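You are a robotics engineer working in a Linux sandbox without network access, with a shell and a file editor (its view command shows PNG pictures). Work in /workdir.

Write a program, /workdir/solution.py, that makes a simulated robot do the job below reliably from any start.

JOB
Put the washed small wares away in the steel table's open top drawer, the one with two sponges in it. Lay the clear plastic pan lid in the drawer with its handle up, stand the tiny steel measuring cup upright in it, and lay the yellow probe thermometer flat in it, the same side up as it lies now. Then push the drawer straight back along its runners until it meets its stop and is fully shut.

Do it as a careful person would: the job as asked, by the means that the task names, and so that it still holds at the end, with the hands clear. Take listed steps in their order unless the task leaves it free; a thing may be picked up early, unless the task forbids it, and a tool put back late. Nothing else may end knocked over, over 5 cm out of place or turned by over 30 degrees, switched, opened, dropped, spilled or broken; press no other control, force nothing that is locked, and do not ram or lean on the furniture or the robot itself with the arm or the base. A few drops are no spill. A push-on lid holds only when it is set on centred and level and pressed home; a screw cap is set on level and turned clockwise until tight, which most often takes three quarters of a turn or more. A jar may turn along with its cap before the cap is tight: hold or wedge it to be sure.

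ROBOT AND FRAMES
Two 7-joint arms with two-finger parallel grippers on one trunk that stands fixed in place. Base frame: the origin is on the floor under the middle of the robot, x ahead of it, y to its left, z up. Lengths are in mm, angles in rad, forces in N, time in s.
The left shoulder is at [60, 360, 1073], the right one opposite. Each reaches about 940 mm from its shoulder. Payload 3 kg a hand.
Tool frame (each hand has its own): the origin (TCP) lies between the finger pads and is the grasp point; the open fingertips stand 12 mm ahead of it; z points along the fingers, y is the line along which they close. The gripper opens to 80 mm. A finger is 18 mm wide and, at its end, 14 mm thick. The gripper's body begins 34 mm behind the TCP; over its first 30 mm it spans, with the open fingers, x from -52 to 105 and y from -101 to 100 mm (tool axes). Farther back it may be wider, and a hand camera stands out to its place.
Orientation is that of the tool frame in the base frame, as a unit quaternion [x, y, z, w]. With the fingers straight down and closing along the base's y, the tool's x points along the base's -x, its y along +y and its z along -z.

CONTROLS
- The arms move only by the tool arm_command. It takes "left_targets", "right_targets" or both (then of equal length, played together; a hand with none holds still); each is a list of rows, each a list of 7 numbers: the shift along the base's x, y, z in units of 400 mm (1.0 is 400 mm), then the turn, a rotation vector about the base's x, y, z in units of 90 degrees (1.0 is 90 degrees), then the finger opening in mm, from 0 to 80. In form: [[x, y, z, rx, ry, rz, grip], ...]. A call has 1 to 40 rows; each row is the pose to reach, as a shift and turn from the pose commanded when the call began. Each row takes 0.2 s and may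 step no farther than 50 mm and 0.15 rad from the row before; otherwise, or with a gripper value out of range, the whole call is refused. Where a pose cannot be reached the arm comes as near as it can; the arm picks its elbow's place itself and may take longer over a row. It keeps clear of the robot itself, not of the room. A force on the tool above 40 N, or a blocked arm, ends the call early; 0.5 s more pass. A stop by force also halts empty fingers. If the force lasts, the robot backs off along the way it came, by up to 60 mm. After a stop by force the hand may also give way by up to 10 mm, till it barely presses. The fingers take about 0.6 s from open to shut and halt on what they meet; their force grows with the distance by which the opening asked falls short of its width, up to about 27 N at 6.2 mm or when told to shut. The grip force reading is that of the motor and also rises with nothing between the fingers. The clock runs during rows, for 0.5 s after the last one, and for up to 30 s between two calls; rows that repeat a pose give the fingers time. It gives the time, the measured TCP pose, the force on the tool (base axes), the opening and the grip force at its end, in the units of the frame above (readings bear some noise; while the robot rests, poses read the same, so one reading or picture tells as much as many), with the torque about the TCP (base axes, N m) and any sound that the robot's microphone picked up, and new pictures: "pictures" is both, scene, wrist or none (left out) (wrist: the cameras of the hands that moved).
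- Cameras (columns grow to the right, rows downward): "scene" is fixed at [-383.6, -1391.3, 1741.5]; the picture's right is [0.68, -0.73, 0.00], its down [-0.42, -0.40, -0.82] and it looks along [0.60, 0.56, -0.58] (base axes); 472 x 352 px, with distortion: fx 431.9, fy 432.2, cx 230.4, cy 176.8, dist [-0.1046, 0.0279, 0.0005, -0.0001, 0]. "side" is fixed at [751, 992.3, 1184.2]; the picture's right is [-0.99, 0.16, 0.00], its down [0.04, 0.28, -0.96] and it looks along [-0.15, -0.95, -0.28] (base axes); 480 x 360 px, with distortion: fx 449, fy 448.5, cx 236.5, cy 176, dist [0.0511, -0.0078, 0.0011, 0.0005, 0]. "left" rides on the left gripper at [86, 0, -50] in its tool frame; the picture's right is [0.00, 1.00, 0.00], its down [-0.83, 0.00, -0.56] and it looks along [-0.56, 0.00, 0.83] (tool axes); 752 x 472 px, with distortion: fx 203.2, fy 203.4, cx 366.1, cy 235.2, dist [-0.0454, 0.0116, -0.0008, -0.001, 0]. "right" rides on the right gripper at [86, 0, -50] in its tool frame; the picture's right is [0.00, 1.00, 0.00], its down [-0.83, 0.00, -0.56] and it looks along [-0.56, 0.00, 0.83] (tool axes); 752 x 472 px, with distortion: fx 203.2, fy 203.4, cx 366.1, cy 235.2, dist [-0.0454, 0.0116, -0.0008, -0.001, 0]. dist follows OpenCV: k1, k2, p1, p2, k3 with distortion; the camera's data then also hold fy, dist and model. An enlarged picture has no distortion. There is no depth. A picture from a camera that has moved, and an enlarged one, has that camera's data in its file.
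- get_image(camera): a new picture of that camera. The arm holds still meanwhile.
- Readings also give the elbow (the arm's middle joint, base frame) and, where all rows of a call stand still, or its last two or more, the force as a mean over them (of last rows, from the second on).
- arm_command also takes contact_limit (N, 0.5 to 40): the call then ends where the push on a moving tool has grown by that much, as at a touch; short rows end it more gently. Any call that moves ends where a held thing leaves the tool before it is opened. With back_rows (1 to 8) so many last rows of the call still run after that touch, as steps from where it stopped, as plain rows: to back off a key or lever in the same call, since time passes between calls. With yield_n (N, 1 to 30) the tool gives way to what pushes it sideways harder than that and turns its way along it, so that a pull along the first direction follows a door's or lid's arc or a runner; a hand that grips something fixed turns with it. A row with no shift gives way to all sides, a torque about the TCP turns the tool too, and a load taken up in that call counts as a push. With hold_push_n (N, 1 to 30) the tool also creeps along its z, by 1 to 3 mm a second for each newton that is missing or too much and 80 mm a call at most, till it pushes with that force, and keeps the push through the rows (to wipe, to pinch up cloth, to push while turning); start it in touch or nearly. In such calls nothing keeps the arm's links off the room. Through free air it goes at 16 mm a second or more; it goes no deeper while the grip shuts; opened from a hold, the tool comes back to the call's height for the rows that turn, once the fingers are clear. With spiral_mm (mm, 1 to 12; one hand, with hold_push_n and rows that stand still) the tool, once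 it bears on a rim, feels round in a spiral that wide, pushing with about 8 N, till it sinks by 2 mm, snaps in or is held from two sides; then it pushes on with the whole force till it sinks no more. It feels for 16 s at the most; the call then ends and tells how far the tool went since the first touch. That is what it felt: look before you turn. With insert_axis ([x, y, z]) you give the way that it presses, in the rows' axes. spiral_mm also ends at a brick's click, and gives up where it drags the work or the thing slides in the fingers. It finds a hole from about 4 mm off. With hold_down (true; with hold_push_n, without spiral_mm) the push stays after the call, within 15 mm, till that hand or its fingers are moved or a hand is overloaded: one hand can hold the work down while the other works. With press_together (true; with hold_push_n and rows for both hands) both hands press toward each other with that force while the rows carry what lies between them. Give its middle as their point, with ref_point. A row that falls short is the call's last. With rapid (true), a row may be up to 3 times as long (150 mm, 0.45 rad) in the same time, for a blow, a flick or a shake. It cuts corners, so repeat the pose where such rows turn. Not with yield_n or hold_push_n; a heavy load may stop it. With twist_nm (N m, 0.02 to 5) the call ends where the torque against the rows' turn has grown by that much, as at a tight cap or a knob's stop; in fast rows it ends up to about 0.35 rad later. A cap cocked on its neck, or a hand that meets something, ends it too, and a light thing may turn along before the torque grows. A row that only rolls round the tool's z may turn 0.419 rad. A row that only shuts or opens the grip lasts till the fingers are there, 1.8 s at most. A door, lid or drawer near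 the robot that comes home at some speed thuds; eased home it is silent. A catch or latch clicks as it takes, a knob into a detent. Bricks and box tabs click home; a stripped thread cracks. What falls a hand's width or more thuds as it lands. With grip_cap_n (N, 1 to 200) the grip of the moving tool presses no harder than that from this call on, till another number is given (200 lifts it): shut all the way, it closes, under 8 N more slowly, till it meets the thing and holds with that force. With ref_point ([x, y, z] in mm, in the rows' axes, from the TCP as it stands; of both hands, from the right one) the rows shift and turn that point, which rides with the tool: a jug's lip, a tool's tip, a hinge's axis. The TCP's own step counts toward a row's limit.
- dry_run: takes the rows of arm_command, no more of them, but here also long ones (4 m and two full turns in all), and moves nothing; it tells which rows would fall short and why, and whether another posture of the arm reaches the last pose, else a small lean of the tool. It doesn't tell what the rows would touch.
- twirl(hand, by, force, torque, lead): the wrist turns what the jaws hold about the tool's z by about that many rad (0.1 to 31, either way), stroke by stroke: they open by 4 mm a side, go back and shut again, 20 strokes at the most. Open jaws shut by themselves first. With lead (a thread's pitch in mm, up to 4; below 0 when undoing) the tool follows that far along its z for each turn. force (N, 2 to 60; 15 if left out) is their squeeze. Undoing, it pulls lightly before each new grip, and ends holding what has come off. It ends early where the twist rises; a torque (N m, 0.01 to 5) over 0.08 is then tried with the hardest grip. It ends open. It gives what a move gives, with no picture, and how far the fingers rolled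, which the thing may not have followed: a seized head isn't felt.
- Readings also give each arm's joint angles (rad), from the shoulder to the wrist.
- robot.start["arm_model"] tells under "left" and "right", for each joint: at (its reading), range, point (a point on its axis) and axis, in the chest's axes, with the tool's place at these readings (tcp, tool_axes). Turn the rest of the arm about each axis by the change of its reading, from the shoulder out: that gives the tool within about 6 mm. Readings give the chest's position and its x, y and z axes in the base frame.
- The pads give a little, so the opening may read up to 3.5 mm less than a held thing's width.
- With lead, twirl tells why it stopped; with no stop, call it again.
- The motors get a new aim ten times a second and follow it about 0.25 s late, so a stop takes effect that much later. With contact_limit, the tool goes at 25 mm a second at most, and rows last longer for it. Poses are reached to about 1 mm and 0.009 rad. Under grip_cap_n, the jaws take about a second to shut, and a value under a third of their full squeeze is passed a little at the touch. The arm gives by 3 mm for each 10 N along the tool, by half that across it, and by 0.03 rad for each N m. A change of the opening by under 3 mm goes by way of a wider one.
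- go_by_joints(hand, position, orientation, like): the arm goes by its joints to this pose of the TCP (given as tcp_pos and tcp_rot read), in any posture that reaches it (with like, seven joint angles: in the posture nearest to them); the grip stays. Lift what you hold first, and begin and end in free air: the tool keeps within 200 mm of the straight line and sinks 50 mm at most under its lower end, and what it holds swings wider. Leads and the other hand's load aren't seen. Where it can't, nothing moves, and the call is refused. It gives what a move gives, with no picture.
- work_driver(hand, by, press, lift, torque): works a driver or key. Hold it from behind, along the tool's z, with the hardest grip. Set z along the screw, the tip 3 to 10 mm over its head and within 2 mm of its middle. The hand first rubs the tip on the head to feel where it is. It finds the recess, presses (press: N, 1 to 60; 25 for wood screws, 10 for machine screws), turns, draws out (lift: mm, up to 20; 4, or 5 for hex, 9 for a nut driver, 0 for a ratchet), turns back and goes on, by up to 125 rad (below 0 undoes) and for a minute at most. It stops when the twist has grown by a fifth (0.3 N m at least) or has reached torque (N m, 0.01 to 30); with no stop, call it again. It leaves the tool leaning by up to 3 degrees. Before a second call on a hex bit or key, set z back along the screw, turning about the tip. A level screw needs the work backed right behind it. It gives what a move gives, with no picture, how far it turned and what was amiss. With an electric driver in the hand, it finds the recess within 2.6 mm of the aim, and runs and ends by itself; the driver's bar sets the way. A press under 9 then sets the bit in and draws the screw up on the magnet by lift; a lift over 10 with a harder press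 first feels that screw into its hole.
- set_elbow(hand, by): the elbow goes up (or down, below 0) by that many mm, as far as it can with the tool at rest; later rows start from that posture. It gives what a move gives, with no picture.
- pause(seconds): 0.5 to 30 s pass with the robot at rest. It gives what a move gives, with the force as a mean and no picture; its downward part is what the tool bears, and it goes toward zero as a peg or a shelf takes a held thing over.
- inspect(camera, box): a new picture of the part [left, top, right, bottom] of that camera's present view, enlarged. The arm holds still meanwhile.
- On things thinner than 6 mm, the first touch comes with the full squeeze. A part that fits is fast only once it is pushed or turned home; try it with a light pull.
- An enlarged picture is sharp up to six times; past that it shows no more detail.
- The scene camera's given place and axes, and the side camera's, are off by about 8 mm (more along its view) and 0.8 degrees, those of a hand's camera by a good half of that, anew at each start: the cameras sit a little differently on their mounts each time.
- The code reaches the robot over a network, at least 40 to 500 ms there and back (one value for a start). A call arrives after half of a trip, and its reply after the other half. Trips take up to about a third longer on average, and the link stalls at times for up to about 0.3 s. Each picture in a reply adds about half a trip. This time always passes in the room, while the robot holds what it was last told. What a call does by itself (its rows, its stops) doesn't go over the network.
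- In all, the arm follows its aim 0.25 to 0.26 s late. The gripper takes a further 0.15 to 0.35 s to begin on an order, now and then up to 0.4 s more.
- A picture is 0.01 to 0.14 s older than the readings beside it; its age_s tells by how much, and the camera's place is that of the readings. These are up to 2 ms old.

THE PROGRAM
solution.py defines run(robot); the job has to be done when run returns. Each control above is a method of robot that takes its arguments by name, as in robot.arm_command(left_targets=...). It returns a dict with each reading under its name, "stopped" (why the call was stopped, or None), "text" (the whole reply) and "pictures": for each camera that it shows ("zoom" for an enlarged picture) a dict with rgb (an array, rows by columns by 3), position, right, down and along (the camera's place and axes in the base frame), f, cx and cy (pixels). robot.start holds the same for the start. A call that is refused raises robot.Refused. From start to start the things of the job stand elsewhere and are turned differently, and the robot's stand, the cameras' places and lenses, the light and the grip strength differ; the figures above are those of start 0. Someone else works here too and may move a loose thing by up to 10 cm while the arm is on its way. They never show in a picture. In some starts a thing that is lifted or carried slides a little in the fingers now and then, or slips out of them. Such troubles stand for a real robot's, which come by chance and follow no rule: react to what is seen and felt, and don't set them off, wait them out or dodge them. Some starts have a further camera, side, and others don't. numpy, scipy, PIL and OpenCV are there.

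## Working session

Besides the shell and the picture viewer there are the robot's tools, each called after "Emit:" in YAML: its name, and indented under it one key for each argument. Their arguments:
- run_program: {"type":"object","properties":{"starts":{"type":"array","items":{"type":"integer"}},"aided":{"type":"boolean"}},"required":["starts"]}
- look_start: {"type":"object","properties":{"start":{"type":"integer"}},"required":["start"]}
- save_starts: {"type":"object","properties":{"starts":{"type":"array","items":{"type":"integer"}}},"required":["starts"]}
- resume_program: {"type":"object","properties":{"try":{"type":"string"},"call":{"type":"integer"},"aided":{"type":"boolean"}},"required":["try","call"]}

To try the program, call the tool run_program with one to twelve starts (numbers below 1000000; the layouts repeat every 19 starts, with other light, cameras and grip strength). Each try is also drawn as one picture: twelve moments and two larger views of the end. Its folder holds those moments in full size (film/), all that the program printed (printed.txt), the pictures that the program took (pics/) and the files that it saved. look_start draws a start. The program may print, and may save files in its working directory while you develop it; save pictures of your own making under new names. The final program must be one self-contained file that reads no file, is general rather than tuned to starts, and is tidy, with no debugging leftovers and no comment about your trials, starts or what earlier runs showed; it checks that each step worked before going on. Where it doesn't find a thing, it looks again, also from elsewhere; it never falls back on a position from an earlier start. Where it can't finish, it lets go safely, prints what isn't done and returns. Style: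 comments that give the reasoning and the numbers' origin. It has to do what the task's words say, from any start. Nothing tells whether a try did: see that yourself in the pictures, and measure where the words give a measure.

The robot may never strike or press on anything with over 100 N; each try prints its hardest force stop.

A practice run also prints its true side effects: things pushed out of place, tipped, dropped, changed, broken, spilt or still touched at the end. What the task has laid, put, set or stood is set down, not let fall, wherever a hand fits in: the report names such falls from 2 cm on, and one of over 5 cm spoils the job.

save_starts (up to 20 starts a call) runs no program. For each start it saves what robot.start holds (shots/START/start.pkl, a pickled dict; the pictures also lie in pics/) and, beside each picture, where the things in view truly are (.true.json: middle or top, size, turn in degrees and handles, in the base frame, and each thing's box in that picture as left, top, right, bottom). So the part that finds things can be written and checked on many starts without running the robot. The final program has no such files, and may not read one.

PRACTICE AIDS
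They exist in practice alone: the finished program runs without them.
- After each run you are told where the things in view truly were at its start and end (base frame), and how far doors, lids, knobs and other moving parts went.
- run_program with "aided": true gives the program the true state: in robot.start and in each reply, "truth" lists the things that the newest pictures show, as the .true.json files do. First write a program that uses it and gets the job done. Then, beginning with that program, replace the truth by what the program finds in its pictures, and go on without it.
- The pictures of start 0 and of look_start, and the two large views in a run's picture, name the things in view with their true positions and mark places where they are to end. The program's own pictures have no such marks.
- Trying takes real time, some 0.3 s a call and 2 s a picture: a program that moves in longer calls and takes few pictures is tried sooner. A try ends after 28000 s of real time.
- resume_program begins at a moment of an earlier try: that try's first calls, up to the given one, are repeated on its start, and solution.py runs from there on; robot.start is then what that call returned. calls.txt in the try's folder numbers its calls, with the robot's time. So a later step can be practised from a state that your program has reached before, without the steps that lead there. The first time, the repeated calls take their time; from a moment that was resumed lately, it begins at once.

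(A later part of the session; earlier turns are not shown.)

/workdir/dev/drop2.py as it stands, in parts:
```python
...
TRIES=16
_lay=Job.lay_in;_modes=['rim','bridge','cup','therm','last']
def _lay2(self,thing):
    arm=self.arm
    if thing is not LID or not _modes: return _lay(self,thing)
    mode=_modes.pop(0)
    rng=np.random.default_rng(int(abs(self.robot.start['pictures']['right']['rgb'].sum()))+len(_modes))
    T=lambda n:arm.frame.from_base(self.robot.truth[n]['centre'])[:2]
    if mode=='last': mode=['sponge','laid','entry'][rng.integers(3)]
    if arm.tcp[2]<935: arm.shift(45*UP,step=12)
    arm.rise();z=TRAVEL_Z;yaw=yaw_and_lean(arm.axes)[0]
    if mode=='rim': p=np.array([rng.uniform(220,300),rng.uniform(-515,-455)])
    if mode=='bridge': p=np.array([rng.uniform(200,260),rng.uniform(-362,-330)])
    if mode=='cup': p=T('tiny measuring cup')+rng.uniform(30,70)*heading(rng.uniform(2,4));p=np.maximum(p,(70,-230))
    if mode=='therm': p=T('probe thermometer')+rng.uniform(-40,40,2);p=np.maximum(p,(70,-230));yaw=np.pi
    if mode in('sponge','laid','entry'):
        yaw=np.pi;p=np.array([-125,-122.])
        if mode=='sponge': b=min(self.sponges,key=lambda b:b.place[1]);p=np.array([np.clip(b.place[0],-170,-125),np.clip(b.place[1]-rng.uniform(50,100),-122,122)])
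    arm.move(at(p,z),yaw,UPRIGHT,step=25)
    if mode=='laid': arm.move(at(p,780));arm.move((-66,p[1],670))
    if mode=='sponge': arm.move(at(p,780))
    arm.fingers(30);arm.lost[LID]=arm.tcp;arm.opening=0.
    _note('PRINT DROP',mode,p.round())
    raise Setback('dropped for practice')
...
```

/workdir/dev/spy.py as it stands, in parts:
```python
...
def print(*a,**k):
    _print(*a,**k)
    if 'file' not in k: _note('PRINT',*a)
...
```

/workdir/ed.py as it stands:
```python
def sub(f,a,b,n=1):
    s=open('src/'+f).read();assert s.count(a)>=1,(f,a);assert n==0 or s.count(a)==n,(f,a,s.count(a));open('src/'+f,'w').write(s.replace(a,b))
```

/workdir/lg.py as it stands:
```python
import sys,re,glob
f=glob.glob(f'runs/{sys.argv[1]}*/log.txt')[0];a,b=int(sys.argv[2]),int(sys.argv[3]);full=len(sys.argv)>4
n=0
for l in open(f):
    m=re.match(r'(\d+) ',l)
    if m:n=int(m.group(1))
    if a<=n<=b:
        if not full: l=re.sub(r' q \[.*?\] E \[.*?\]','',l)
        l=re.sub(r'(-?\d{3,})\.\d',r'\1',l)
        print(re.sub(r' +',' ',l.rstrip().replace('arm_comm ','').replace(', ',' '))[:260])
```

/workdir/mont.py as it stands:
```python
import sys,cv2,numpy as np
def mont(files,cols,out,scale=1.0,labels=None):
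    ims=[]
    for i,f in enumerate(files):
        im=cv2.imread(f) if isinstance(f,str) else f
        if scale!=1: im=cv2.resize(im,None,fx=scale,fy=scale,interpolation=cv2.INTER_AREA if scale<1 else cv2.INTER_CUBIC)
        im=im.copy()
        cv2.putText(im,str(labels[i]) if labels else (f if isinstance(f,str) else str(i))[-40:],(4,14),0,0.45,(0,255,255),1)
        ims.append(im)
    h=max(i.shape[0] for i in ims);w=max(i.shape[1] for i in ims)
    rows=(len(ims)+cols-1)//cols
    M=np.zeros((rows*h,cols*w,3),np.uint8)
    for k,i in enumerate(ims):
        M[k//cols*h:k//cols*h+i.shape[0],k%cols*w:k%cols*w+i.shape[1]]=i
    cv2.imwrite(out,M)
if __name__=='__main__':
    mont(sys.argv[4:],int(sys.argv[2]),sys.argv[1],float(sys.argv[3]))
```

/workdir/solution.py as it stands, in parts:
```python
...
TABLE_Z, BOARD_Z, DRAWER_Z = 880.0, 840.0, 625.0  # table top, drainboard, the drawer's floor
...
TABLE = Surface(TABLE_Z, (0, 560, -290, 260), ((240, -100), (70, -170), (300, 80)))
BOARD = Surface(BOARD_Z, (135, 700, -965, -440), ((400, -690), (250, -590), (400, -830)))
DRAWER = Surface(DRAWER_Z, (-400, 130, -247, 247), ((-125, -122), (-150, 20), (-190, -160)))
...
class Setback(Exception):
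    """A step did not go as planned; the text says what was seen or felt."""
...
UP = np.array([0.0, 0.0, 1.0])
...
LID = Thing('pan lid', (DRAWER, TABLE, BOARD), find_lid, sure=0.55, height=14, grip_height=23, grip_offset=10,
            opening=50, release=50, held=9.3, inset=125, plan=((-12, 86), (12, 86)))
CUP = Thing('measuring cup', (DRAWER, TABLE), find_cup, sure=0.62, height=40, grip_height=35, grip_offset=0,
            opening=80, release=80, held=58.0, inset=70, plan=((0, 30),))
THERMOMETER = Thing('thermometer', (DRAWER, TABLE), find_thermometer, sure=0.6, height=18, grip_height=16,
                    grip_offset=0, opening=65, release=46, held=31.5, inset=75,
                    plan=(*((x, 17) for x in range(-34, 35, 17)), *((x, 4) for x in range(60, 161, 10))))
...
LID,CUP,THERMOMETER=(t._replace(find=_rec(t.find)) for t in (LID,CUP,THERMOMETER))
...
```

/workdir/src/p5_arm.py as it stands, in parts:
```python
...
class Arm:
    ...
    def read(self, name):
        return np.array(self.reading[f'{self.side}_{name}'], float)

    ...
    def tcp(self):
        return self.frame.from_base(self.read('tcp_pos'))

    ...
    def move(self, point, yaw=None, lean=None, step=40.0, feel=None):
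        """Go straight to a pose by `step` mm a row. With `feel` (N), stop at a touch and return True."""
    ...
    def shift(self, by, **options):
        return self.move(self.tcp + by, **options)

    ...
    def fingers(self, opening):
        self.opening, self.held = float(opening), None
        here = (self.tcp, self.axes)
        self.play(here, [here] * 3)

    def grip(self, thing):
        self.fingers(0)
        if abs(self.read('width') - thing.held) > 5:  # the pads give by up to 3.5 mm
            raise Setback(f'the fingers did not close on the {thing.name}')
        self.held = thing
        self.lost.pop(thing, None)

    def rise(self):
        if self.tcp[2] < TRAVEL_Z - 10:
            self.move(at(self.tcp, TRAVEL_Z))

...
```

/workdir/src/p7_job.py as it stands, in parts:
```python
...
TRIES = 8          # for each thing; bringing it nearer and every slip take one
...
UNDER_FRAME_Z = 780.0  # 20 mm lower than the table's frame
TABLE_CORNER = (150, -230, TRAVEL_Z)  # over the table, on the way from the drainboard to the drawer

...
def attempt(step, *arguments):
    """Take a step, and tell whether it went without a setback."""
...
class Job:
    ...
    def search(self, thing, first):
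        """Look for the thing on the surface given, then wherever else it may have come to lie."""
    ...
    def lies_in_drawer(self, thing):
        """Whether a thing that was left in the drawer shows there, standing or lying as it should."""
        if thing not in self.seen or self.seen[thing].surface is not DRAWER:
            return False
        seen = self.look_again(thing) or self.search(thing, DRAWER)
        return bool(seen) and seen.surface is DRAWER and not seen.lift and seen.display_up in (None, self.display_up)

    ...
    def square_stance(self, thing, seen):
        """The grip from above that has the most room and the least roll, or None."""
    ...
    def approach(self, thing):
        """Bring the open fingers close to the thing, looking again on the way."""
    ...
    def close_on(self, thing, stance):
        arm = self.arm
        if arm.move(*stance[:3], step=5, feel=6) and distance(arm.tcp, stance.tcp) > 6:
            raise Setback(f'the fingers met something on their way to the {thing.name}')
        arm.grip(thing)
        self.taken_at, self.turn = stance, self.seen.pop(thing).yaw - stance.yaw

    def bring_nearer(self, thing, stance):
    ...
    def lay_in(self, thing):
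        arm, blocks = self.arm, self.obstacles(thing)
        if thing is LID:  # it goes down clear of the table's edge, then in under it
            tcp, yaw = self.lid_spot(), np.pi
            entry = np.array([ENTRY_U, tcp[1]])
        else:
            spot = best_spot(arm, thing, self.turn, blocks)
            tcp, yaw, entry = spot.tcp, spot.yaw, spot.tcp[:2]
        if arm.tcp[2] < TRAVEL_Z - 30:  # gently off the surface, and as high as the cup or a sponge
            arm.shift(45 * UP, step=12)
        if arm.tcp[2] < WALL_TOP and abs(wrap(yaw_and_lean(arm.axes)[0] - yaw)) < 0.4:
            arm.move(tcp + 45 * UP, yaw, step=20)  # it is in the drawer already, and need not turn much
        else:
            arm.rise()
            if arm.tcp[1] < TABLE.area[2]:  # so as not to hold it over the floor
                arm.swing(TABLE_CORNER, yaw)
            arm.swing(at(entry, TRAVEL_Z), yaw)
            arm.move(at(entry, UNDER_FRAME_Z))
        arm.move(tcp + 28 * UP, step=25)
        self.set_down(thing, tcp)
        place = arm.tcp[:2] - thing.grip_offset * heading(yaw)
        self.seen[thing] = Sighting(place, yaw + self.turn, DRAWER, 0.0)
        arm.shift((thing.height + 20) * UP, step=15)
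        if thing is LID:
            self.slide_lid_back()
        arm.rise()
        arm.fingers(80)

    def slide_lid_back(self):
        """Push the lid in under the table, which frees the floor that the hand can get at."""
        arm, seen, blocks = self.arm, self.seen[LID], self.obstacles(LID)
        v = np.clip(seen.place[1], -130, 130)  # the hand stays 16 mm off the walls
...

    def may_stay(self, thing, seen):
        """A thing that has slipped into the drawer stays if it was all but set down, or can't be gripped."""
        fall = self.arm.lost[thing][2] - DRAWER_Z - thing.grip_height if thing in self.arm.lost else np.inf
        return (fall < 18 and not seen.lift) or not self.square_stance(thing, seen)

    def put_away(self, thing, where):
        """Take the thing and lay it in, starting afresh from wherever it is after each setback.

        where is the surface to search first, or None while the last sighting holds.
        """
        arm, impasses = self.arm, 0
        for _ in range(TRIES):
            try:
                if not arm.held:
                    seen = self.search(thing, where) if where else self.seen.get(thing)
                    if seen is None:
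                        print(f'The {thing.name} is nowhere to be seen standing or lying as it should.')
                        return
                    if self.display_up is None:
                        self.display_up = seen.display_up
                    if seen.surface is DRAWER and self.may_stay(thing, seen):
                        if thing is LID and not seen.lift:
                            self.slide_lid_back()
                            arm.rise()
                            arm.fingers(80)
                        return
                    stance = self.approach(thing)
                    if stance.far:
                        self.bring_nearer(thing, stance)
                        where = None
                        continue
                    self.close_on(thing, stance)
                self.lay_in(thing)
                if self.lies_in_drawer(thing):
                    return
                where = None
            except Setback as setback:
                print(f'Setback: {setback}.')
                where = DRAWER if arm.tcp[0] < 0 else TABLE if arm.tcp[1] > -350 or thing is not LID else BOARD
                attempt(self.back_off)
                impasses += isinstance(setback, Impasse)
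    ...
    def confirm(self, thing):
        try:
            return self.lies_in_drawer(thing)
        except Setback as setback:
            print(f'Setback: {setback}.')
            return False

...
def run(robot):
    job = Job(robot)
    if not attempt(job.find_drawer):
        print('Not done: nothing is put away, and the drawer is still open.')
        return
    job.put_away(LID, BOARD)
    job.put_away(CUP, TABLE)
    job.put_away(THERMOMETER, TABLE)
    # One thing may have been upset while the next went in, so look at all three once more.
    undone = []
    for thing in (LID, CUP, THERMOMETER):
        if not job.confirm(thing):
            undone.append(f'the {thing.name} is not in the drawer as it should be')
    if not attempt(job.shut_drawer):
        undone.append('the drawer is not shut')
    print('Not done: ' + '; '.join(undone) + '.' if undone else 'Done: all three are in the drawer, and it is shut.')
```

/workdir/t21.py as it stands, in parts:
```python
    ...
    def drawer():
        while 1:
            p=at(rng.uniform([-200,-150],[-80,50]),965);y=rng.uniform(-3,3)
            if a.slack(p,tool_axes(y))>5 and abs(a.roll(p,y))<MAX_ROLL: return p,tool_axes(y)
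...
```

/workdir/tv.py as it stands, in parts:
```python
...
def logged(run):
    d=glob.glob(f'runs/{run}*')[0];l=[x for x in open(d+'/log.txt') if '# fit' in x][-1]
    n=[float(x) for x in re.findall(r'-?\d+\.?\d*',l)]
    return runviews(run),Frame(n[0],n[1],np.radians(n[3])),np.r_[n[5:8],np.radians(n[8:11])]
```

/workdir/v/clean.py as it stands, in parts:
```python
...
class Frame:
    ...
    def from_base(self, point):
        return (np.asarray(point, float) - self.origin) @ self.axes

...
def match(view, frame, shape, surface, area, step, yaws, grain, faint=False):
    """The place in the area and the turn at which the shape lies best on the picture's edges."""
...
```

Emit:
run_program:
  starts: [43,55,69,91,114,117,119,121,127,129]
  aided: true

```text
start 43: the program ran to its end; ended at 280 s after 138 calls; force stops 0; side effects: none; picture: runs/024_start43/film.png
truly, at the start (base frame, mm): clear pan lid middle [564.0, -1056.0, 852.0], turned 110.0 degrees; landing table top drawer tray top [712.0, -65.0, 625.0], turned -135.0 degrees; tiny measuring cup middle [991.0, -373.0, 900.0], turned -98.0 degrees; probe thermometer middle [903.0, -191.0, 889.0], turned 92.0 degrees; landing table top drawer middle [641.0, 6.0, 685.0], slid to 330.0 (shut 0.0, open 440.0)
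truly, at the end (base frame, mm): clear pan lid middle [908.0, -433.0, 636.0], turned 135.0 degrees; tiny measuring cup middle [918.0, -259.0, 644.0], turned -179.0 degrees; probe thermometer middle [758.0, -291.0, 633.0], turned 165.0 degrees; landing table top drawer middle [874.0, -227.0, 685.0], slid to -0.0 (shut 0.0, open 440.0); sponge middle [898.0, -148.0, 641.0]
truly, parts that move: landing table top drawer slides from 0 (shut) to 440 (open) mm: 330 at the start, -0 to 330 on the way, -0 at the end; sanitizer pail bail turns from 0 (shut) to 220 (open) degrees: -0 at the start, -0 to -0 on the way, -0 at the end; landing table middle drawer slides from 0 (shut) to 440 (open) mm: -0 at the start, -0 to -0 on the way, -0 at the end; suds pail bail turns from 0 (shut) to 220 (open) degrees: -0 at the start, -0 to -0 on the way, -0 at the end
Setback: the measuring cup has slipped out of the fingers.
Done: all three are in the drawer, and it is shut.

start 55: the program ran to its end; ended at 231 s after 115 calls; force stops 0; side effects: none; picture: runs/024_start55/film.png
truly, at the start (base frame, mm): clear pan lid middle [453.0, -885.0, 852.0], turned 75.0 degrees; landing table top drawer tray top [748.0, -101.0, 625.0], turned -135.0 degrees; tiny measuring cup middle [974.0, -470.0, 900.0], turned -100.0 degrees; probe thermometer middle [850.0, -277.0, 889.0], turned 24.0 degrees; landing table top drawer middle [676.0, -29.0, 685.0], slid to 330.0 (shut 0.0, open 440.0)
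truly, at the end (base frame, mm): clear pan lid middle [942.0, -465.0, 636.0], turned -45.0 degrees; tiny measuring cup middle [943.0, -290.0, 644.0], turned 178.0 degrees; probe thermometer middle [801.0, -312.0, 633.0], turned 165.0 degrees; landing table top drawer middle [910.0, -262.0, 685.0], slid to -0.0 (shut 0.0, open 440.0); sponge middle [933.0, -184.0, 641.0]
truly, parts that move: landing table top drawer slides from 0 (shut) to 440 (open) mm: 330 at the start, -0 to 330 on the way, -0 at the end; sanitizer pail bail turns from 0 (shut) to 220 (open) degrees: -0 at the start, -0 to -0 on the way, -0 at the end; landing table middle drawer slides from 0 (shut) to 440 (open) mm: -0 at the start, -0 to -0 on the way, -0 at the end; suds pail bail turns from 0 (shut) to 220 (open) degrees: -0 at the start, -0 to -0 on the way, -0 at the end
Setback: the measuring cup has slipped out of the fingers.
Done: all three are in the drawer, and it is shut.

start 69: the program ran to its end; ended at 203 s after 99 calls; force stops 0; side effects: none; picture: runs/024_start69/film.png
truly, at the start (base frame, mm): clear pan lid middle [479.0, -872.0, 852.0], turned 28.0 degrees; landing table top drawer tray top [748.0, -101.0, 625.0], turned -135.0 degrees; tiny measuring cup middle [764.0, -476.0, 900.0], turned 34.0 degrees; probe thermometer middle [792.0, -268.0, 889.0], turned 79.0 degrees; landing table top drawer middle [676.0, -29.0, 685.0], slid to 330.0 (shut 0.0, open 440.0)
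truly, at the end (base frame, mm): clear pan lid middle [939.0, -467.0, 636.0], turned -45.0 degrees; tiny measuring cup middle [953.0, -292.0, 644.0], turned -57.0 degrees; probe thermometer middle [799.0, -310.0, 633.0], turned 165.0 degrees; landing table top drawer middle [910.0, -262.0, 685.0], slid to -0.0 (shut 0.0, open 440.0); sponge middle [933.0, -184.0, 641.0]
truly, parts that move: landing table top drawer slides from 0 (shut) to 440 (open) mm: 330 at the start, -0 to 330 on the way, -0 at the end; sanitizer pail bail turns from 0 (shut) to 220 (open) degrees: -0 at the start, -0 to -0 on the way, -0 at the end; landing table middle drawer slides from 0 (shut) to 440 (open) mm: -0 at the start, -0 to -0 on the way, -0 at the end
Setback: the measuring cup has slipped out of the fingers.
Done: all three are in the drawer, and it is shut.

start 91: the program ran to its end; ended at 296 s after 140 calls; force stops 0; side effects: none; picture: runs/024_start91/film.png
truly, at the start (base frame, mm): clear pan lid middle [830.0, -700.0, 852.0], turned 144.0 degrees; landing table top drawer tray top [550.0, 107.0, 625.0], turned -90.0 degrees; tiny measuring cup middle [834.0, -56.0, 900.0], turned 86.0 degrees; probe thermometer middle [668.0, -108.0, 889.0], turned 70.0 degrees; landing table top drawer middle [449.0, 107.0, 685.0], slid to 330.0 (shut 0.0, open 440.0)
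truly, at the end (base frame, mm): clear pan lid middle [943.0, -19.0, 636.0], turned 180.0 degrees; tiny measuring cup middle [806.0, 80.0, 644.0], turned 26.0 degrees; probe thermometer middle [761.0, 25.0, 633.0], turned 120.0 degrees; landing table top drawer middle [779.0, 107.0, 685.0], slid to -0.0 (shut 0.0, open 440.0); sponge middle [740.0, 180.0, 641.0]
truly, parts that move: landing table top drawer slides from 0 (shut) to 440 (open) mm: 330 at the start, -0 to 330 on the way, -0 at the end; sanitizer pail bail turns from 0 (shut) to 220 (open) degrees: -0 at the start, -0 to -0 on the way, -0 at the end; landing table middle drawer slides from 0 (shut) to 440 (open) mm: -0 at the start, -0 to -0 on the way, -0 at the end
Setback: the pan lid has slipped out of the fingers.
Setback: the pan lid has slipped out of the fingers.
Done: all three are in the drawer, and it is shut.

start 114: the program ran to its end; ended at 228 s after 99 calls; force stops 0; side effects: none; picture: runs/024_start114/film.png
truly, at the start (base frame, mm): clear pan lid middle [391.0, -1013.0, 852.0], turned 147.0 degrees; landing table top drawer tray top [606.0, -171.0, 625.0], turned -135.0 degrees; tiny measuring cup middle [718.0, -640.0, 900.0], turned 152.0 degrees; probe thermometer middle [820.0, -530.0, 889.0], turned 133.0 degrees; landing table top drawer middle [535.0, -100.0, 685.0], slid to 330.0 (shut 0.0, open 440.0)
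truly, at the end (base frame, mm): clear pan lid middle [799.0, -539.0, 636.0], turned 135.0 degrees; tiny measuring cup middle [799.0, -363.0, 644.0], turned 90.0 degrees; probe thermometer middle [644.0, -396.0, 633.0], turned 165.0 degrees; landing table top drawer middle [768.0, -333.0, 685.0], slid to -0.0 (shut 0.0, open 440.0); sponge middle [792.0, -254.0, 641.0]
truly, parts that move: landing table top drawer slides from 0 (shut) to 440 (open) mm: 330 at the start, -0 to 330 on the way, -0 at the end; sanitizer pail bail turns from 0 (shut) to 220 (open) degrees: -0 at the start, -0 to -0 on the way, -0 at the end; landing table middle drawer slides from 0 (shut) to 440 (open) mm: -0 at the start, -0 to -0 on the way, -0 at the end; suds pail bail turns from 0 (shut) to 220 (open) degrees: -0 at the start, -0 to -0 on the way, -0 at the end
Done: all three are in the drawer, and it is shut.

start 117: the program ran to its end; ended at 267 s after 128 calls; force stops 0; side effects: none; picture: runs/024_start117/film.png
truly, at the start (base frame, mm): clear pan lid middle [342.0, -839.0, 852.0], turned 43.0 degrees; landing table top drawer tray top [677.0, -101.0, 625.0], turned -135.0 degrees; tiny measuring cup middle [838.0, -556.0, 900.0], turned -128.0 degrees; probe thermometer middle [914.0, -391.0, 889.0], turned 7.0 degrees; landing table top drawer middle [606.0, -29.0, 685.0], slid to 330.0 (shut 0.0, open 440.0)
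truly, at the end (base frame, mm): clear pan lid middle [869.0, -467.0, 636.0], turned -45.0 degrees; tiny measuring cup middle [859.0, -302.0, 644.0], turned 134.0 degrees; probe thermometer middle [717.0, -322.0, 633.0], turned 165.0 degrees; landing table top drawer middle [839.0, -263.0, 685.0], slid to -0.0 (shut 0.0, open 440.0); sponge middle [863.0, -184.0, 641.0]
truly, parts that move: landing table top drawer slides from 0 (shut) to 440 (open) mm: 330 at the start, -0 to 330 on the way, -0 at the end; sanitizer pail bail turns from 0 (shut) to 220 (open) degrees: -0 at the start, -0 to -0 on the way, -0 at the end; landing table middle drawer slides from 0 (shut) to 440 (open) mm: -0 at the start, -0 to -0 on the way, -0 at the end; suds pail bail turns from 0 (shut) to 220 (open) degrees: -0 at the start, -0 to -0 on the way, -0 at the end
Setback: the measuring cup has slipped out of the fingers.
Setback: the measuring cup has slipped out of the fingers.
Done: all three are in the drawer, and it is shut.

start 119: the program ran to its end; ended at 274 s after 125 calls; force stops 0; side effects: none; picture: runs/024_start119/film.png
truly, at the start (base frame, mm): clear pan lid middle [564.0, -1056.0, 852.0], turned 110.0 degrees; landing table top drawer tray top [712.0, -65.0, 625.0], turned -135.0 degrees; tiny measuring cup middle [991.0, -373.0, 900.0], turned -98.0 degrees; probe thermometer middle [903.0, -191.0, 889.0], turned 92.0 degrees; landing table top drawer middle [641.0, 6.0, 685.0], slid to 330.0 (shut 0.0, open 440.0)
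truly, at the end (base frame, mm): clear pan lid middle [907.0, -430.0, 636.0], turned 135.0 degrees; tiny measuring cup middle [906.0, -255.0, 644.0], turned 172.0 degrees; probe thermometer middle [761.0, -292.0, 633.0], turned 165.0 degrees; landing table top drawer middle [874.0, -227.0, 685.0], slid to -0.0 (shut 0.0, open 440.0); sponge middle [898.0, -148.0, 641.0]
truly, parts that move: landing table top drawer slides from 0 (shut) to 440 (open) mm: 330 at the start, -0 to 330 on the way, -0 at the end; sanitizer pail bail turns from 0 (shut) to 220 (open) degrees: -0 at the start, -0 to -0 on the way, -0 at the end; landing table middle drawer slides from 0 (shut) to 440 (open) mm: -0 at the start, -0 to -0 on the way, -0 at the end; suds pail bail turns from 0 (shut) to 220 (open) degrees: -0 at the start, -0 to -0 on the way, -0 at the end
Done: all three are in the drawer, and it is shut.

start 121: the program ran to its end; ended at 184 s after 87 calls; force stops 0; side effects: none; picture: runs/024_start121/film.png
truly, at the start (base frame, mm): clear pan lid middle [485.0, -950.0, 852.0], turned -137.0 degrees; landing table top drawer tray top [712.0, -136.0, 625.0], turned -135.0 degrees; tiny measuring cup middle [739.0, -442.0, 900.0], turned 0.0 degrees; probe thermometer middle [829.0, -304.0, 889.0], turned -35.0 degrees; landing table top drawer middle [641.0, -65.0, 685.0], slid to 330.0 (shut 0.0, open 440.0)
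truly, at the end (base frame, mm): clear pan lid middle [906.0, -502.0, 636.0], turned 135.0 degrees; tiny measuring cup middle [907.0, -325.0, 644.0], turned -90.0 degrees; probe thermometer middle [755.0, -367.0, 633.0], turned 166.0 degrees; landing table top drawer middle [874.0, -298.0, 685.0], slid to -0.0 (shut 0.0, open 440.0); sponge middle [898.0, -219.0, 641.0]
truly, parts that move: landing table top drawer slides from 0 (shut) to 440 (open) mm: 330 at the start, -0 to 330 on the way, -0 at the end; sanitizer pail bail turns from 0 (shut) to 220 (open) degrees: -0 at the start, -0 to -0 on the way, -0 at the end; landing table middle drawer slides from 0 (shut) to 440 (open) mm: -0 at the start, -0 to -0 on the way, -0 at the end
Done: all three are in the drawer, and it is shut.

start 127: the program ran to its end; ended at 187 s after 90 calls; force stops 0; side effects: none; picture: runs/024_start127/film.png
truly, at the start (base frame, mm): clear pan lid middle [467.0, -911.0, 852.0], turned -162.0 degrees; landing table top drawer tray top [677.0, -101.0, 625.0], turned -135.0 degrees; tiny measuring cup middle [697.0, -346.0, 900.0], turned 102.0 degrees; probe thermometer middle [897.0, -400.0, 889.0], turned 19.0 degrees; landing table top drawer middle [606.0, -29.0, 685.0], slid to 330.0 (shut 0.0, open 440.0)
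truly, at the end (base frame, mm): clear pan lid middle [871.0, -466.0, 636.0], turned 135.0 degrees; tiny measuring cup middle [885.0, -290.0, 644.0], turned 12.0 degrees; probe thermometer middle [720.0, -323.0, 633.0], turned 166.0 degrees; landing table top drawer middle [839.0, -263.0, 685.0], slid to -0.0 (shut 0.0, open 440.0); sponge middle [863.0, -184.0, 641.0]
truly, parts that move: landing table top drawer slides from 0 (shut) to 440 (open) mm: 330 at the start, -0 to 330 on the way, -0 at the end; sanitizer pail bail turns from 0 (shut) to 220 (open) degrees: -0 at the start, -0 to -0 on the way, -0 at the end; landing table middle drawer slides from 0 (shut) to 440 (open) mm: -0 at the start, -0 to -0 on the way, -0 at the end; suds pail bail turns from 0 (shut) to 220 (open) degrees: -0 at the start, -0 to -0 on the way, -0 at the end
Done: all three are in the drawer, and it is shut.

start 129: the program ran to its end; ended at 244 s after 114 calls; force stops 0; side effects: none; picture: runs/024_start129/film.png
truly, at the start (base frame, mm): clear pan lid middle [830.0, -700.0, 852.0], turned 144.0 degrees; landing table top drawer tray top [550.0, 107.0, 625.0], turned -90.0 degrees; tiny measuring cup middle [834.0, -56.0, 900.0], turned 86.0 degrees; probe thermometer middle [668.0, -108.0, 889.0], turned 70.0 degrees; landing table top drawer middle [449.0, 107.0, 685.0], slid to 330.0 (shut 0.0, open 440.0); pot brush middle [780.0, 527.0, 902.0], turned -87.0 degrees; rubber spatula middle [880.0, 522.0, 887.0], turned -93.0 degrees
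truly, at the end (base frame, mm): clear pan lid middle [944.0, -15.0, 636.0], turned 180.0 degrees; landing table top drawer tray top [880.0, 107.0, 625.0], turned -90.0 degrees; tiny measuring cup middle [829.0, 116.0, 644.0], turned 24.0 degrees; probe thermometer middle [741.0, 1.0, 633.0], turned -151.0 degrees; landing table top drawer middle [779.0, 107.0, 685.0], slid to -0.0 (shut 0.0, open 440.0); sponge middle [740.0, 180.0, 641.0]
truly, parts that move: landing table top drawer slides from 0 (shut) to 440 (open) mm: 330 at the start, -0 to 330 on the way, -0 at the end; sanitizer pail bail turns from 0 (shut) to 220 (open) degrees: -0 at the start, -0 to -0 on the way, -0 at the end; landing table middle drawer slides from 0 (shut) to 440 (open) mm: -0 at the start, -0 to -0 on the way, -0 at the end
Done: all three are in the drawer, and it is shut.
```

```bash
cd /workdir && cat > slips.py <<'E'
import sys,glob,re,numpy as np
from tv import logged
for d in sorted(sum((glob.glob(f'runs/{a}*') for a in sys.argv[1:]),[])):
    L=open(d+'/log.txt').read().split('\n');F=None
    for i,l in enumerate(L):
        if 'PRINT Setback' in l:
            F=F or logged(d[5:])[1]
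            m=[re.match(r'(\d+) \S+ \S+ \w (\S+) \[(.*?)\]',x) for x in L[:i]];m=[x for x in m if x][-1]
            nx=[re.sub(r'\.( |\])',r'\1',re.sub(' +',' ',x.strip()[8:])) for x in L[i:] if '# sight' in x][:1]
            print(d[5:],m.group(1),m.group(2)[-22:],F.from_base(np.array(m.group(3).split(','),float)).round(),l.strip()[21:60],'=>',*nx)
E
python3 slips.py 024; python3 rep.py 024 | grep -v "^  [0-9]* Setback" | cut -c1-170
```

```text
024_start117 43 bring_nearer [ 399. -211.  939.] measuring cup has slipped out of the fi => measuring cup 880 [ 405 -209] 0 0.82 None OK truth [ 405 -208 900] -71 tilt 0
024_start117 57 bring_nearer [ 390. -211.  938.] measuring cup has slipped out of the fi => measuring cup 880 [ 395 -208] 0 0.82 None OK truth [ 395 -206 900] -91 tilt 0
024_start43 69 by_joints<swing<lay_in [ 275. -116.  961.] measuring cup has slipped out of the fi => measuring cup 880 [ 288 -122] 0 0.79 None OK truth [ 288 -124 900] -46 tilt 0
024_start55 56 by_joints<swing<lay_in [ 268. -165.  960.] measuring cup has slipped out of the fi => measuring cup 880 [ 285 -179] 0 0.78 None OK truth [ 284 -179 900] -47 tilt 0
024_start69 43 lay_in [ 246. -246.  959.] measuring cup has slipped out of the fi => measuring cup 880 [ 234 -248] 0 0.80 None OK truth [ 239 -246 900] 78 tilt 0
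024_start91 36 lay_in [ -65. -123.  673.] pan lid has slipped out of the fingers. => pan lid 625 [-103 -123] 0 0.83 None OK truth [-104 -122 636] -180 tilt 0 | askew [-102 -123] -1 lift 3 lean [3 1] 0.77 level 0.83
024_start91 50 set_down<lay_in [ -66. -122.  668.] pan lid has slipped out of the fingers. => pan lid 625 [ -59 -135] 0 0.82 None OK truth [ -59 -135 636] -179 tilt 0 | askew [ -61 -134] 1 lift 8 lean [-0 3] 0.76 level 0.82
== 024_start114 330.3 lid840:0.73 lid625:0.87 cup880:0.82 ter880:0.81 cup625:0.88 ter625:0.95
  95 push_to<shut_drawer [593.6, -160.8, 705.5] w0.0: heard: thud
== 024_start117 330.0 lid840:0.72 lid625:0.63 cup880:0.82 ter880:0.79 cup625:0.93 ter625:0.95
  43 bring_nearer [830.5, -553.6, 938.8] w0.0: stopped in row 4 (right hand): the held thing left the tool; the commanded pose is now the measured one
  57 bring_nearer [824.6, -546.9, 938.5] w0.0: stopped in row 2 (right hand): the held thing left the tool; the commanded pose is now the measured one
  96 thermometer 880 [299. -87.] -130 0.56 True weak truth [298. -91. 889.] 52 tilt 0
== 024_start119 330.0 lid840:0.71 lid625:0.76 cup880:0.72 ter880:0.89 cup625:0.87 ter625:0.94
  106 thermometer 625 [inf inf] 0 0.00 None NONE truth [-119. -100. 633.] -150 tilt 0
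== 024_start121 330.6 lid840:0.73 lid625:0.57 cup880:0.84 ter880:0.83 cup625:0.91 ter625:0.93
== 024_start127 330.1 lid840:0.68 lid625:0.81 cup880:0.80 ter880:0.74 cup625:0.85 ter625:0.95
  71 thermometer 625 [inf inf] 0 0.00 None NONE truth [-125. -98. 633.] -149 tilt 0
== 024_start129 331.0 lid840:0.59 lid625:0.89 cup880:0.81 ter880:0.68 cup625:0.81 ter625:0.94
  95 thermometer 625 [inf inf] 0 0.00 None NONE truth [-121. -78. 633.] -151 tilt 0
== 024_start43 329.5 lid840:0.72 lid625:0.58 cup880:0.79 ter880:0.89 cup625:0.93 ter625:0.95
  69 go_by_joints<swing<lay_in [848.5, -362.1, 961.2] w0.0: stopped (right hand): the held thing left the tool; the commanded pose is now the measured one
== 024_start55 330.2 lid840:0.64 lid625:0.85 cup880:0.75 ter880:0.83 cup625:0.84 ter625:0.94
  56 go_by_joints<swing<lay_in [841.1, -428.4, 959.6] w0.0: stopped (right hand): the held thing left the tool; the commanded pose is now the measured one
  96 thermometer 625 [inf inf] 0 0.00 None NONE truth [-125. -85. 633.] -150 tilt 0
== 024_start69 330.2 lid840:0.63 lid625:0.67 cup880:0.80 ter880:0.83 cup625:0.93 ter625:0.96
  43 lay_in [768.2, -469.6, 958.6] w0.0: stopped in row 4 (right hand): the held thing left the tool; the commanded pose is now the measured one
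  95 push_to<shut_drawer [735.5, -89.8, 705.4] w0.0: heard: thud
== 024_start91 330.8 lid840:0.60 lid625:0.82 cup880:0.83 ter880:0.71 cup625:0.85 ter625:0.95
  36 lay_in [514.2, -17.2, 672.9] w0.2: heard: thud stopped in row 5 (right hand): the held thing left the tool; the commanded pose is now the measured one
  50 set_down<lay_in [513.8, -16.1, 668.0] w0.0: stopped in row 6 (right hand): the held thing left the tool; the commanded pose is now the measured one
  121 thermometer 625 [inf inf] 0 0.00 None NONE truth [-121. -129. 633.] 120 tilt 0
```

```bash
cd /workdir && python3 lg.py 024_start114 89 99 | cut -c1-190; python3 lg.py 024_start69 93 97 | cut -c1-190;  python3 lg.py 024_start121 81 85 | cut -c1-190; grep -l "push_to.*thud" runs/*/log.txt | wc -l; grep -l "push_to" runs/*/log.txt | wc -l
```

```text
89 191 l shut_drawer [373 60.9 799] F [0.2 -0.2 0.1] w 0.0 20.4
90 200 l push_to<shut_drawer [513 -81.3 799] F [-1.8 2.7 0.6] w 0.0 19.9
91 203 l push_to<shut_drawer [544 -112 799] F [-1.1 1.8 1.3] w 0.0 19.9
92 204 l shut_drawer [497 -63.5 801] F [0.2 -0.1 -0.7] w 0.0 19.4
93 206 l shut_drawer [497 -63.6 705] F [0.1 0.5 -0.4] w 0.0 19.4
94 212 l push_to<shut_drawer [582 -149 704] F [-1.9 2.7 -2.0] w 0.0 19.7
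95 219 l push_to<shut_drawer [593 -160 705] F [-1.5 1.6 -0.8] w 0.0 19.9 heard: thud stopped in row 31 (left hand): TOUCH
96 221 l push_to<shut_drawer [593 -160 705] F [-0.4 0.3 -0.7] w 0.0 19.5 stopped in row 5 (left hand): TOUCH
97 223 l shut_drawer [535 -101 706] F [-0.9 -0.5 0.2] w 0.0 19.3
98 225 l rise<shut_drawer [534 -101 965] F [-0.1 0.0 -0.2] w 0.0 19.7
99 227 l fingers<shut_drawer [534 -101 965] F [-0.7 -0.4 -0.3] w 79.7 0.1
 # PRINT Done: all three are in the drawer and it is shut.
93 183 l shut_drawer [637 9.3 706] F [0.0 0.5 -0.8] w 0.0 31.2
94 188 l push_to<shut_drawer [724 -78.2 704] F [-1.6 2.3 -2.8] w 0.0 30.8
95 195 l push_to<shut_drawer [735 -89.8 705] F [-0.8 1.2 -1.7] w 0.0 31.2 heard: thud stopped in row 29 (left hand): TOUCH
96 196 l push_to<shut_drawer [735 -89.1 706] F [-1.0 1.8 -1.8] w 0.0 31.3 stopped in row 6 (left hand): TOUCH
97 198 l shut_drawer [676 -28.4 707] F [0.4 -0.6 -0.6] w 0.0 30.8
81 163 l shut_drawer [605 -25.4 709] F [-0.3 1.3 0.0] w 0.2 18.3
82 169 l push_to<shut_drawer [689 -113 704] F [-3.0 3.1 -1.5] w 0.2 18.1
83 176 l push_to<shut_drawer [700 -125 704] F [-0.8 1.1 -0.9] w 0.2 18.5 stopped in row 30 (left hand): TOUCH
84 177 l push_to<shut_drawer [700 -124 705] F [-0.9 0.2 -1.5] w 0.2 18.1 stopped in row 6 (left hand): TOUCH
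85 179 l shut_drawer [642 -64.0 705] F [0.1 0.1 0.8] w 0.2 18.3
16
67
```

```bash
cd /workdir && diff <(cat src_bak4/p*.py) <(cat src_fallen/p*.py) | grep -v '^<' | grep -v '^---' | cut -c1-140; cat dev/topple.py; ls runs/018_start77 runs/019_start79 | tr '\n' ' ' | cut -c1-300
```

```text
348a349,352
> def spongy(rgb):
>     return rgb[..., 0] < 0.7 * rgb.max(-1) - 6  # green or blue, and so short of red
> 
> 
356,357c360
>         seen &= ~grown(spongy(rgb), int(9 / step))  # their edges would pass for a part of any outline
385a389,422
> def fallen_cup_shape(eye, yaw):
>     """The cup on its side with its mouth toward yaw, as it shows from eye (taken from its middle).
> 
>     It is 40 mm long and 27 mm in radius at its middle, and widens by 0.115 mm a mm. The outline
>     runs over the foot, along one side, back over the rim and along the other side.
>     """
>     axis = unit(at(heading(yaw), 0.115))
>     across = unit(np.cross(axis, eye))
>     corners = np.array([(-20, 0), (-20, np.pi), (20, np.pi), (20, 0), (-20, 0)])
>     along, angle = np.linspace(corners[:-1], corners[1:], 30, endpoint=False, axis=1).reshape(-1, 2).T
>     spokes = heading(angle) @ [across, np.cross(across, axis)]
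>     points = np.outer(along, axis) + (27 + 0.115 * along)[:, None] * spokes
>     level = eye[:2] + (points[:, :2] - eye[:2]) * eye[2] / (eye[2] - points[:, 2:])
>     return ((27, 1.0, np.c_[level, bearing(np.gradient(level, axis=0)) + np.pi / 2]),)
> 
> 
> def find_fallen_cup(view, frame, surface, area):
>     """It shows as a dark spot on the drawer's bright floor; its outline tells which way it lies."""
>     # Only where the hand could get at it: farther in, the table's edge and shadow are dark as well.
>     grid = Grid(np.clip(area, (-280, -280, -225, -225), (-30, -30, 225, 225)), 2.0)
>     rgb, seen = view.top(frame, grid, surface.z + 27)
>     # The floor's own brightness: without the lid's thin streaks, and with all under 90 mm filled in.
>     floor = cv2.morphologyEx(cv2.medianBlur(rgb.mean(2).clip(0, 255).astype(np.uint8), 9),
>                              cv2.MORPH_CLOSE, np.ones((45, 45)))
>     dark = (rgb.mean(2) < 0.6 * floor) & seen & ~spongy(rgb)
>     share = cv2.blur(dark.astype(np.float32), (25, 25), borderType=cv2.BORDER_CONSTANT)
>     place = grid.place(np.unravel_index(share.argmax(), share.shape))
>     eye = frame.from_base(view.place) - at(place, surface.z + 27)
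>     fits = {yaw: match(view, frame, fallen_cup_shape(eye, yaw), surface, around(place, 20), 1.0, [0.0], 3.0)
>             for yaw in np.radians(np.arange(0, 360, 4))}
>     yaw = max(fits, key=lambda yaw: fits[yaw].score)
>     return Sighting(fits[yaw].place, yaw, surface, (fits[yaw].score + share.max()) / 2)
> 
> 
406,413c443,446
> # sure: a score that nothing else in the room reaches. held: the jaws' reading on the thing.
> # The grip heights leave the fingertips (12 mm past the TCP) 4 mm over what lies below them;
> # the cup is taken by its rim, where it is widest. inset: how far from a surface's edges its
> # middle is to stay. plan: discs (along its yaw, radius) that cover it as seen from above.
421a455,457
> # Only the long fall into the drawer can topple the cup. Gripped 5 mm over its axis, it clears the palm.
> FALLEN_CUP = CUP._replace(name='fallen cup', surfaces=(DRAWER,), find=find_fallen_cup, sure=0.5,
>                           height=58, grip_height=32, held=53.0, plan=((0, 36),))
1003a1040,1064
>     def stand_cup_up(self):
>         """Take the fallen cup to the table, where the hand has room to lean, and tip it onto its foot.
> 
>         Its centre of mass is 16 mm over a foot of 25 mm radius, so it rights itself from a slant
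>         of up to 1.0 rad. It lies at 1.46 rad, and the hand's lean takes 0.82 off that.
>         """
>         arm = self.arm
>         self.close_on(FALLEN_CUP, self.approach(FALLEN_CUP))
>         place = self.nearer_place(CUP, Sighting(np.array([150, -150]), 0.0, TABLE, 0.0))
>         tcp, outward = at(place, TABLE_Z + FALLEN_CUP.grip_height), arm.outward(place)
>         arm.shift(45 * UP, step=12)
>         arm.rise()
>         arm.swing(at(place, TRAVEL_Z), outward - self.turn)
>         if np.cos(self.turn) < 0:  # the camera is over the foot and would meet the table: change the grip
>             arm.move(tcp + 15 * UP, step=15)
>             self.set_down(FALLEN_CUP, tcp)
>             arm.rise()
>             arm.swing(at(place, TRAVEL_Z), outward)
>             arm.move(tcp, step=8, feel=6)
>             arm.grip(FALLEN_CUP)
>             arm.rise()
>         arm.move(tcp + 25 * UP, outward, MAX_LEAN * heading(outward))
>         self.set_down(FALLEN_CUP, tcp)
>         arm.shift(-90 * arm.axes[:, 2], step=10)
> 
1101a1163,1166
>                     if seen is None and thing is CUP and self.search(FALLEN_CUP, DRAWER):
>                         self.stand_cup_up()
>                         where = TABLE
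>                         continue
1144c1209
>         elif self.taken_at.lean.any() or arm.held is FALLEN_CUP:  # so held, it would not stand in the drawer

# ---- practice only: let the cup fall aslant into the drawer, several times; the other things are left out ----
def _run(robot):
    job=Job(robot);job.find_drawer();arm=job.arm
    rng=np.random.default_rng(int(abs(robot.start['pictures']['right']['rgb'].sum())))
    lay=Job.lay_in;n=[0]
    def lay2(self,thing):
        if thing is not CUP or n[0]>=3: return lay(self,thing)
        n[0]+=1
        arm.shift(45*UP,step=12);arm.rise()
        p=np.array([rng.uniform(-185,-150),rng.uniform(-150,-60)]);o=arm.outward(p)
        arm.swing(at(p,TRAVEL_Z),o+np.pi)
        a=o+rng.uniform(-1.5,1.5)
        arm.swing(at(p,TRAVEL_Z),a,rng.uniform(1.15,1.35)*heading(a))
        arm.fingers(80);_note('PRINT DROP',p.round(),round(np.degrees(a)))
        arm.swing(at(p,TRAVEL_Z),o+np.pi)
        raise Setback('dropped for practice')
    Job.lay_in=lay2;Job.may_stay=lambda s,t,seen: n[0]>=3
    globals()['TRIES']=14
    job.put_away(CUP,TABLE)
    Job.lay_in=lay
    print(job.confirm(CUP))
runs/018_start77: calls.txt film film.png log.txt pics printed.txt solution.py view_000_scene.json view_000_scene.png view_001_right.json view_001_right.png view_002_left.json view_002_left.png view_003_side.json view_003_side.png view_004_right.json view_004_right.png view_005_right.json view_005_r
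```

```bash
cd /workdir && grep -H -E "fallen|DROP" runs/01[89]*/log.txt | sed -E 's/runs\///; s/\/log.txt: +#//; s/\.( |\])/\1/g; s/ +/ /g' | awk '{k=$1 $(NF-5) $(NF-4); if (k!=p) print; p=k}' | cut -c1-130 | head -50; grep -H "sight measuring cup 625" runs/01[89]*/log.txt | grep -o "start[0-9]*\|truth.*" | paste - - | uniq | head -30
```

```text
018_start77 PRINT DROP [-199 -101] 17
018_start78 PRINT DROP [-185 -51] 64
018_start85 PRINT DROP [-161 -30] 18
019_start79 PRINT DROP [-182 -128] 118
019_start79 sight fallen cup 625 [-213 -33] 112 0.70 None OK truth [-213 -34 652] -162 tilt 84
019_start79 PRINT Setback: the hand has no room to grip the fallen cup in the drawer.
019_start79 sight fallen cup 625 [-213 -32] 112 0.71 None OK truth [-213 -34 652] -162 tilt 84
019_start79 PRINT Setback: the hand has no room to grip the fallen cup in the drawer.
019_start80 PRINT DROP [-182 -88] -3
019_start83 PRINT DROP [-158 -137] 112
start77	truth [-194. -104.  652.] 111 tilt 84
start78	truth [-163.   -6.  644.] -42 tilt 0
start78	truth [-63. -87. 652.] 69 tilt 84
start78	truth [-243. -107.  644.] -156 tilt 0
start85	truth [-208.  -46.  644.] 156 tilt 180
start79	truth [-213.  -34.  652.] -162 tilt 84
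start80	truth [-263.  -84.  644.] 36 tilt 180
start83	truth [-133. -200.  644.] 160 tilt 180
```

```bash
cd /workdir && grep -h "fingers<grip" runs/01[4-9]*/log.txt runs/02*/log.txt | grep -o " w [0-9.]*" | awk '{print int($2*2)/2}' | sort -n | uniq -c | tr '\n' ';'; echo; grep -H "fingers<grip" runs/01[89]*/log.txt | grep -o "start[0-9]*\| w [0-9.]* [0-9.]*" | paste - - | tr '\n' ';'; sed -n '/def put_away/,/def back_off/p' src/p7_job.py
```

```text
     39 9;     32 9.5;      1 10;     19 31;     30 31.5;      1 54.5;      1 56;     14 56.5;     16 57;     12 57.5;     28 58;     16 58.5;      2 59;
start77	 w 56.7 35.7;start78	 w 57.2 35.0;start78	 w 57.6 34.6;start78	 w 54.6 35.1;start85	 w 57.1 31.0;start79	 w 58.4 31.7;start79	 w 58.0 31.6;start80	 w 57.0 38.0;start83	 w 57.1 26.4;    def put_away(self, thing, where):
        """Take the thing and lay it in, starting afresh from wherever it is after each setback.

        where is the surface to search first, or None while the last sighting holds.
        """
        arm, impasses = self.arm, 0
        for _ in range(TRIES):
            try:
                if not arm.held:
                    seen = self.search(thing, where) if where else self.seen.get(thing)
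                    if seen is None:
                        print(f'The {thing.name} is nowhere to be seen standing or lying as it should.')
                        return
                    if self.display_up is None:
                        self.display_up = seen.display_up
                    if seen.surface is DRAWER and self.may_stay(thing, seen):
                        if thing is LID and not seen.lift:
                            self.slide_lid_back()
                            arm.rise()
                            arm.fingers(80)
                        return
                    stance = self.approach(thing)
                    if stance.far:
                        self.bring_nearer(thing, stance)
                        where = None
                        continue
                    self.close_on(thing, stance)
                self.lay_in(thing)
                if self.lies_in_drawer(thing):
                    return
                where = None
            except Setback as setback:
                print(f'Setback: {setback}.')
                where = DRAWER if arm.tcp[0] < 0 else TABLE if arm.tcp[1] > -350 or thing is not LID else BOARD
                attempt(self.back_off)
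                impasses += isinstance(setback, Impasse)
                if impasses > 1:  # going on would only meet the same obstacle again
                    break
        if arm.held:
            attempt(self.give_back)

    def confirm(self, thing):
        try:
            return self.lies_in_drawer(thing)
        except Setback as setback:
            print(f'Setback: {setback}.')
            return False

    def back_off(self):
```

```bash
cd /workdir && python3 - <<'E'
from ed import sub
s=open('src/p7_job.py').read()
a=s.index('    def may_stay');b=s.index('    def confirm')
s=s[:a]+'''    def may_stay(self, thing, seen):
        """A thing that has slipped into the drawer stays if it was all but set down, or can't be gripped."""
        fall = self.arm.lost[thing][2] - DRAWER_Z - thing.grip_height if thing in self.arm.lost else 0
        return (fall < 18 and not seen.lift) or not self.square_stance(thing, seen)

    def put_away(self, thing, where):
        """Take the thing and lay it in, starting afresh from wherever it is after each setback.

        where is the surface to search first, or None while the last sighting holds.
        Tells whether the thing got into the drawer.
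        """
        arm, impasses = self.arm, 0
        for _ in range(TRIES):
            try:
                if not arm.held:
                    seen = self.search(thing, where) if where else self.seen.get(thing)
                    if seen is None:
                        print(f'The {thing.name} is nowhere to be seen standing or lying as it should.')
                        return False
                    if self.display_up is None:
                        self.display_up = seen.display_up
                    if seen.surface is DRAWER and self.may_stay(thing, seen):
                        self.leave(thing)
                        return True
                    stance = self.approach(thing)
                    if stance.far:
                        self.bring_nearer(thing, stance)
                        where = None
                        continue
                    self.close_on(thing, stance)
                self.lay_in(thing)
                self.leave(thing)
                if self.lies_in_drawer(thing):
                    return True
                where = None
            except Setback as setback:
                print(f'Setback: {setback}.')
                where = DRAWER if arm.tcp[0] < 0 else TABLE if arm.tcp[1] > -350 or thing is not LID else BOARD
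                attempt(self.back_off)
                impasses += isinstance(setback, Impasse)
                if impasses > 1:  # going on would only meet the same obstacle again
                    break
        if arm.held:
            attempt(self.give_back)
        return False

'''+s[b:]
open('src/p7_job.py','w').write(s)
sub('p7_job.py','''        arm.shift((thing.height + 20) * UP, step=15)
        if thing is LID:
            self.slide_lid_back()
        arm.rise()
        arm.fingers(80)
''','''        arm.shift((thing.height + 20) * UP, step=15)

    def leave(self, thing):
        """Make ready for the next thing, once this one lies in the drawer."""
        if thing is LID and not self.seen[LID].lift:
            self.slide_lid_back()
        self.arm.rise()
        self.arm.fingers(80)
''')
sub('p7_job.py','''    job.put_away(LID, BOARD)
    job.put_away(CUP, TABLE)
    job.put_away(THERMOMETER, TABLE)
''','''    got_in = {thing: job.put_away(thing, where) for thing, where in ((LID, BOARD), (CUP, TABLE), (THERMOMETER, TABLE))}
''')
sub('p7_job.py','''    for thing in (LID, CUP, THERMOMETER):
        if not job.confirm(thing):''','''    for thing in got_in:
        if not (got_in[thing] and job.confirm(thing)):''')
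sub('p7_job.py','TABLE_CORNER = (150, -230,','TABLE_CORNER = (150, -200,')
sub('p5_arm.py','''        if abs(self.read('width') - thing.held) > 5:  # the pads give by up to 3.5 mm
            raise Setback(f'the fingers did not close on the {thing.name}')''','''        # The pads give by up to 3.5 mm. After a slip the check is tighter, since a cup that has
        # landed on its rim looks much the same, but is 5 mm narrower where it is gripped.
        if abs(self.read('width') - thing.held) > (3 if thing in self.lost else 5):
            raise Setback(f'the fingers did not close on the {thing.name} as they should')''')
s=open('dev/drop2.py').read()
s=s.replace("_modes=['rim','bridge','cup','therm','last']","_modes=['rim','therm','sponge','sponge','last']").replace("['sponge','laid','entry'][rng.integers(3)]","['laid','laid','entry'][rng.integers(3)]")
s=s.replace("    if arm.tcp[2]<935: arm.shift","    if mode=='therm' and rng.random()<.5: mode='cup'\n    if arm.tcp[2]<935: arm.shift").replace("arm.move((-66,p[1],670))","arm.move((-66,p[1],662))")
open('dev/drop2.py','w').write(s)
E
sh build.sh && cat dev/drop2.py >> solution.py
```

```text
1349 solution.py
```

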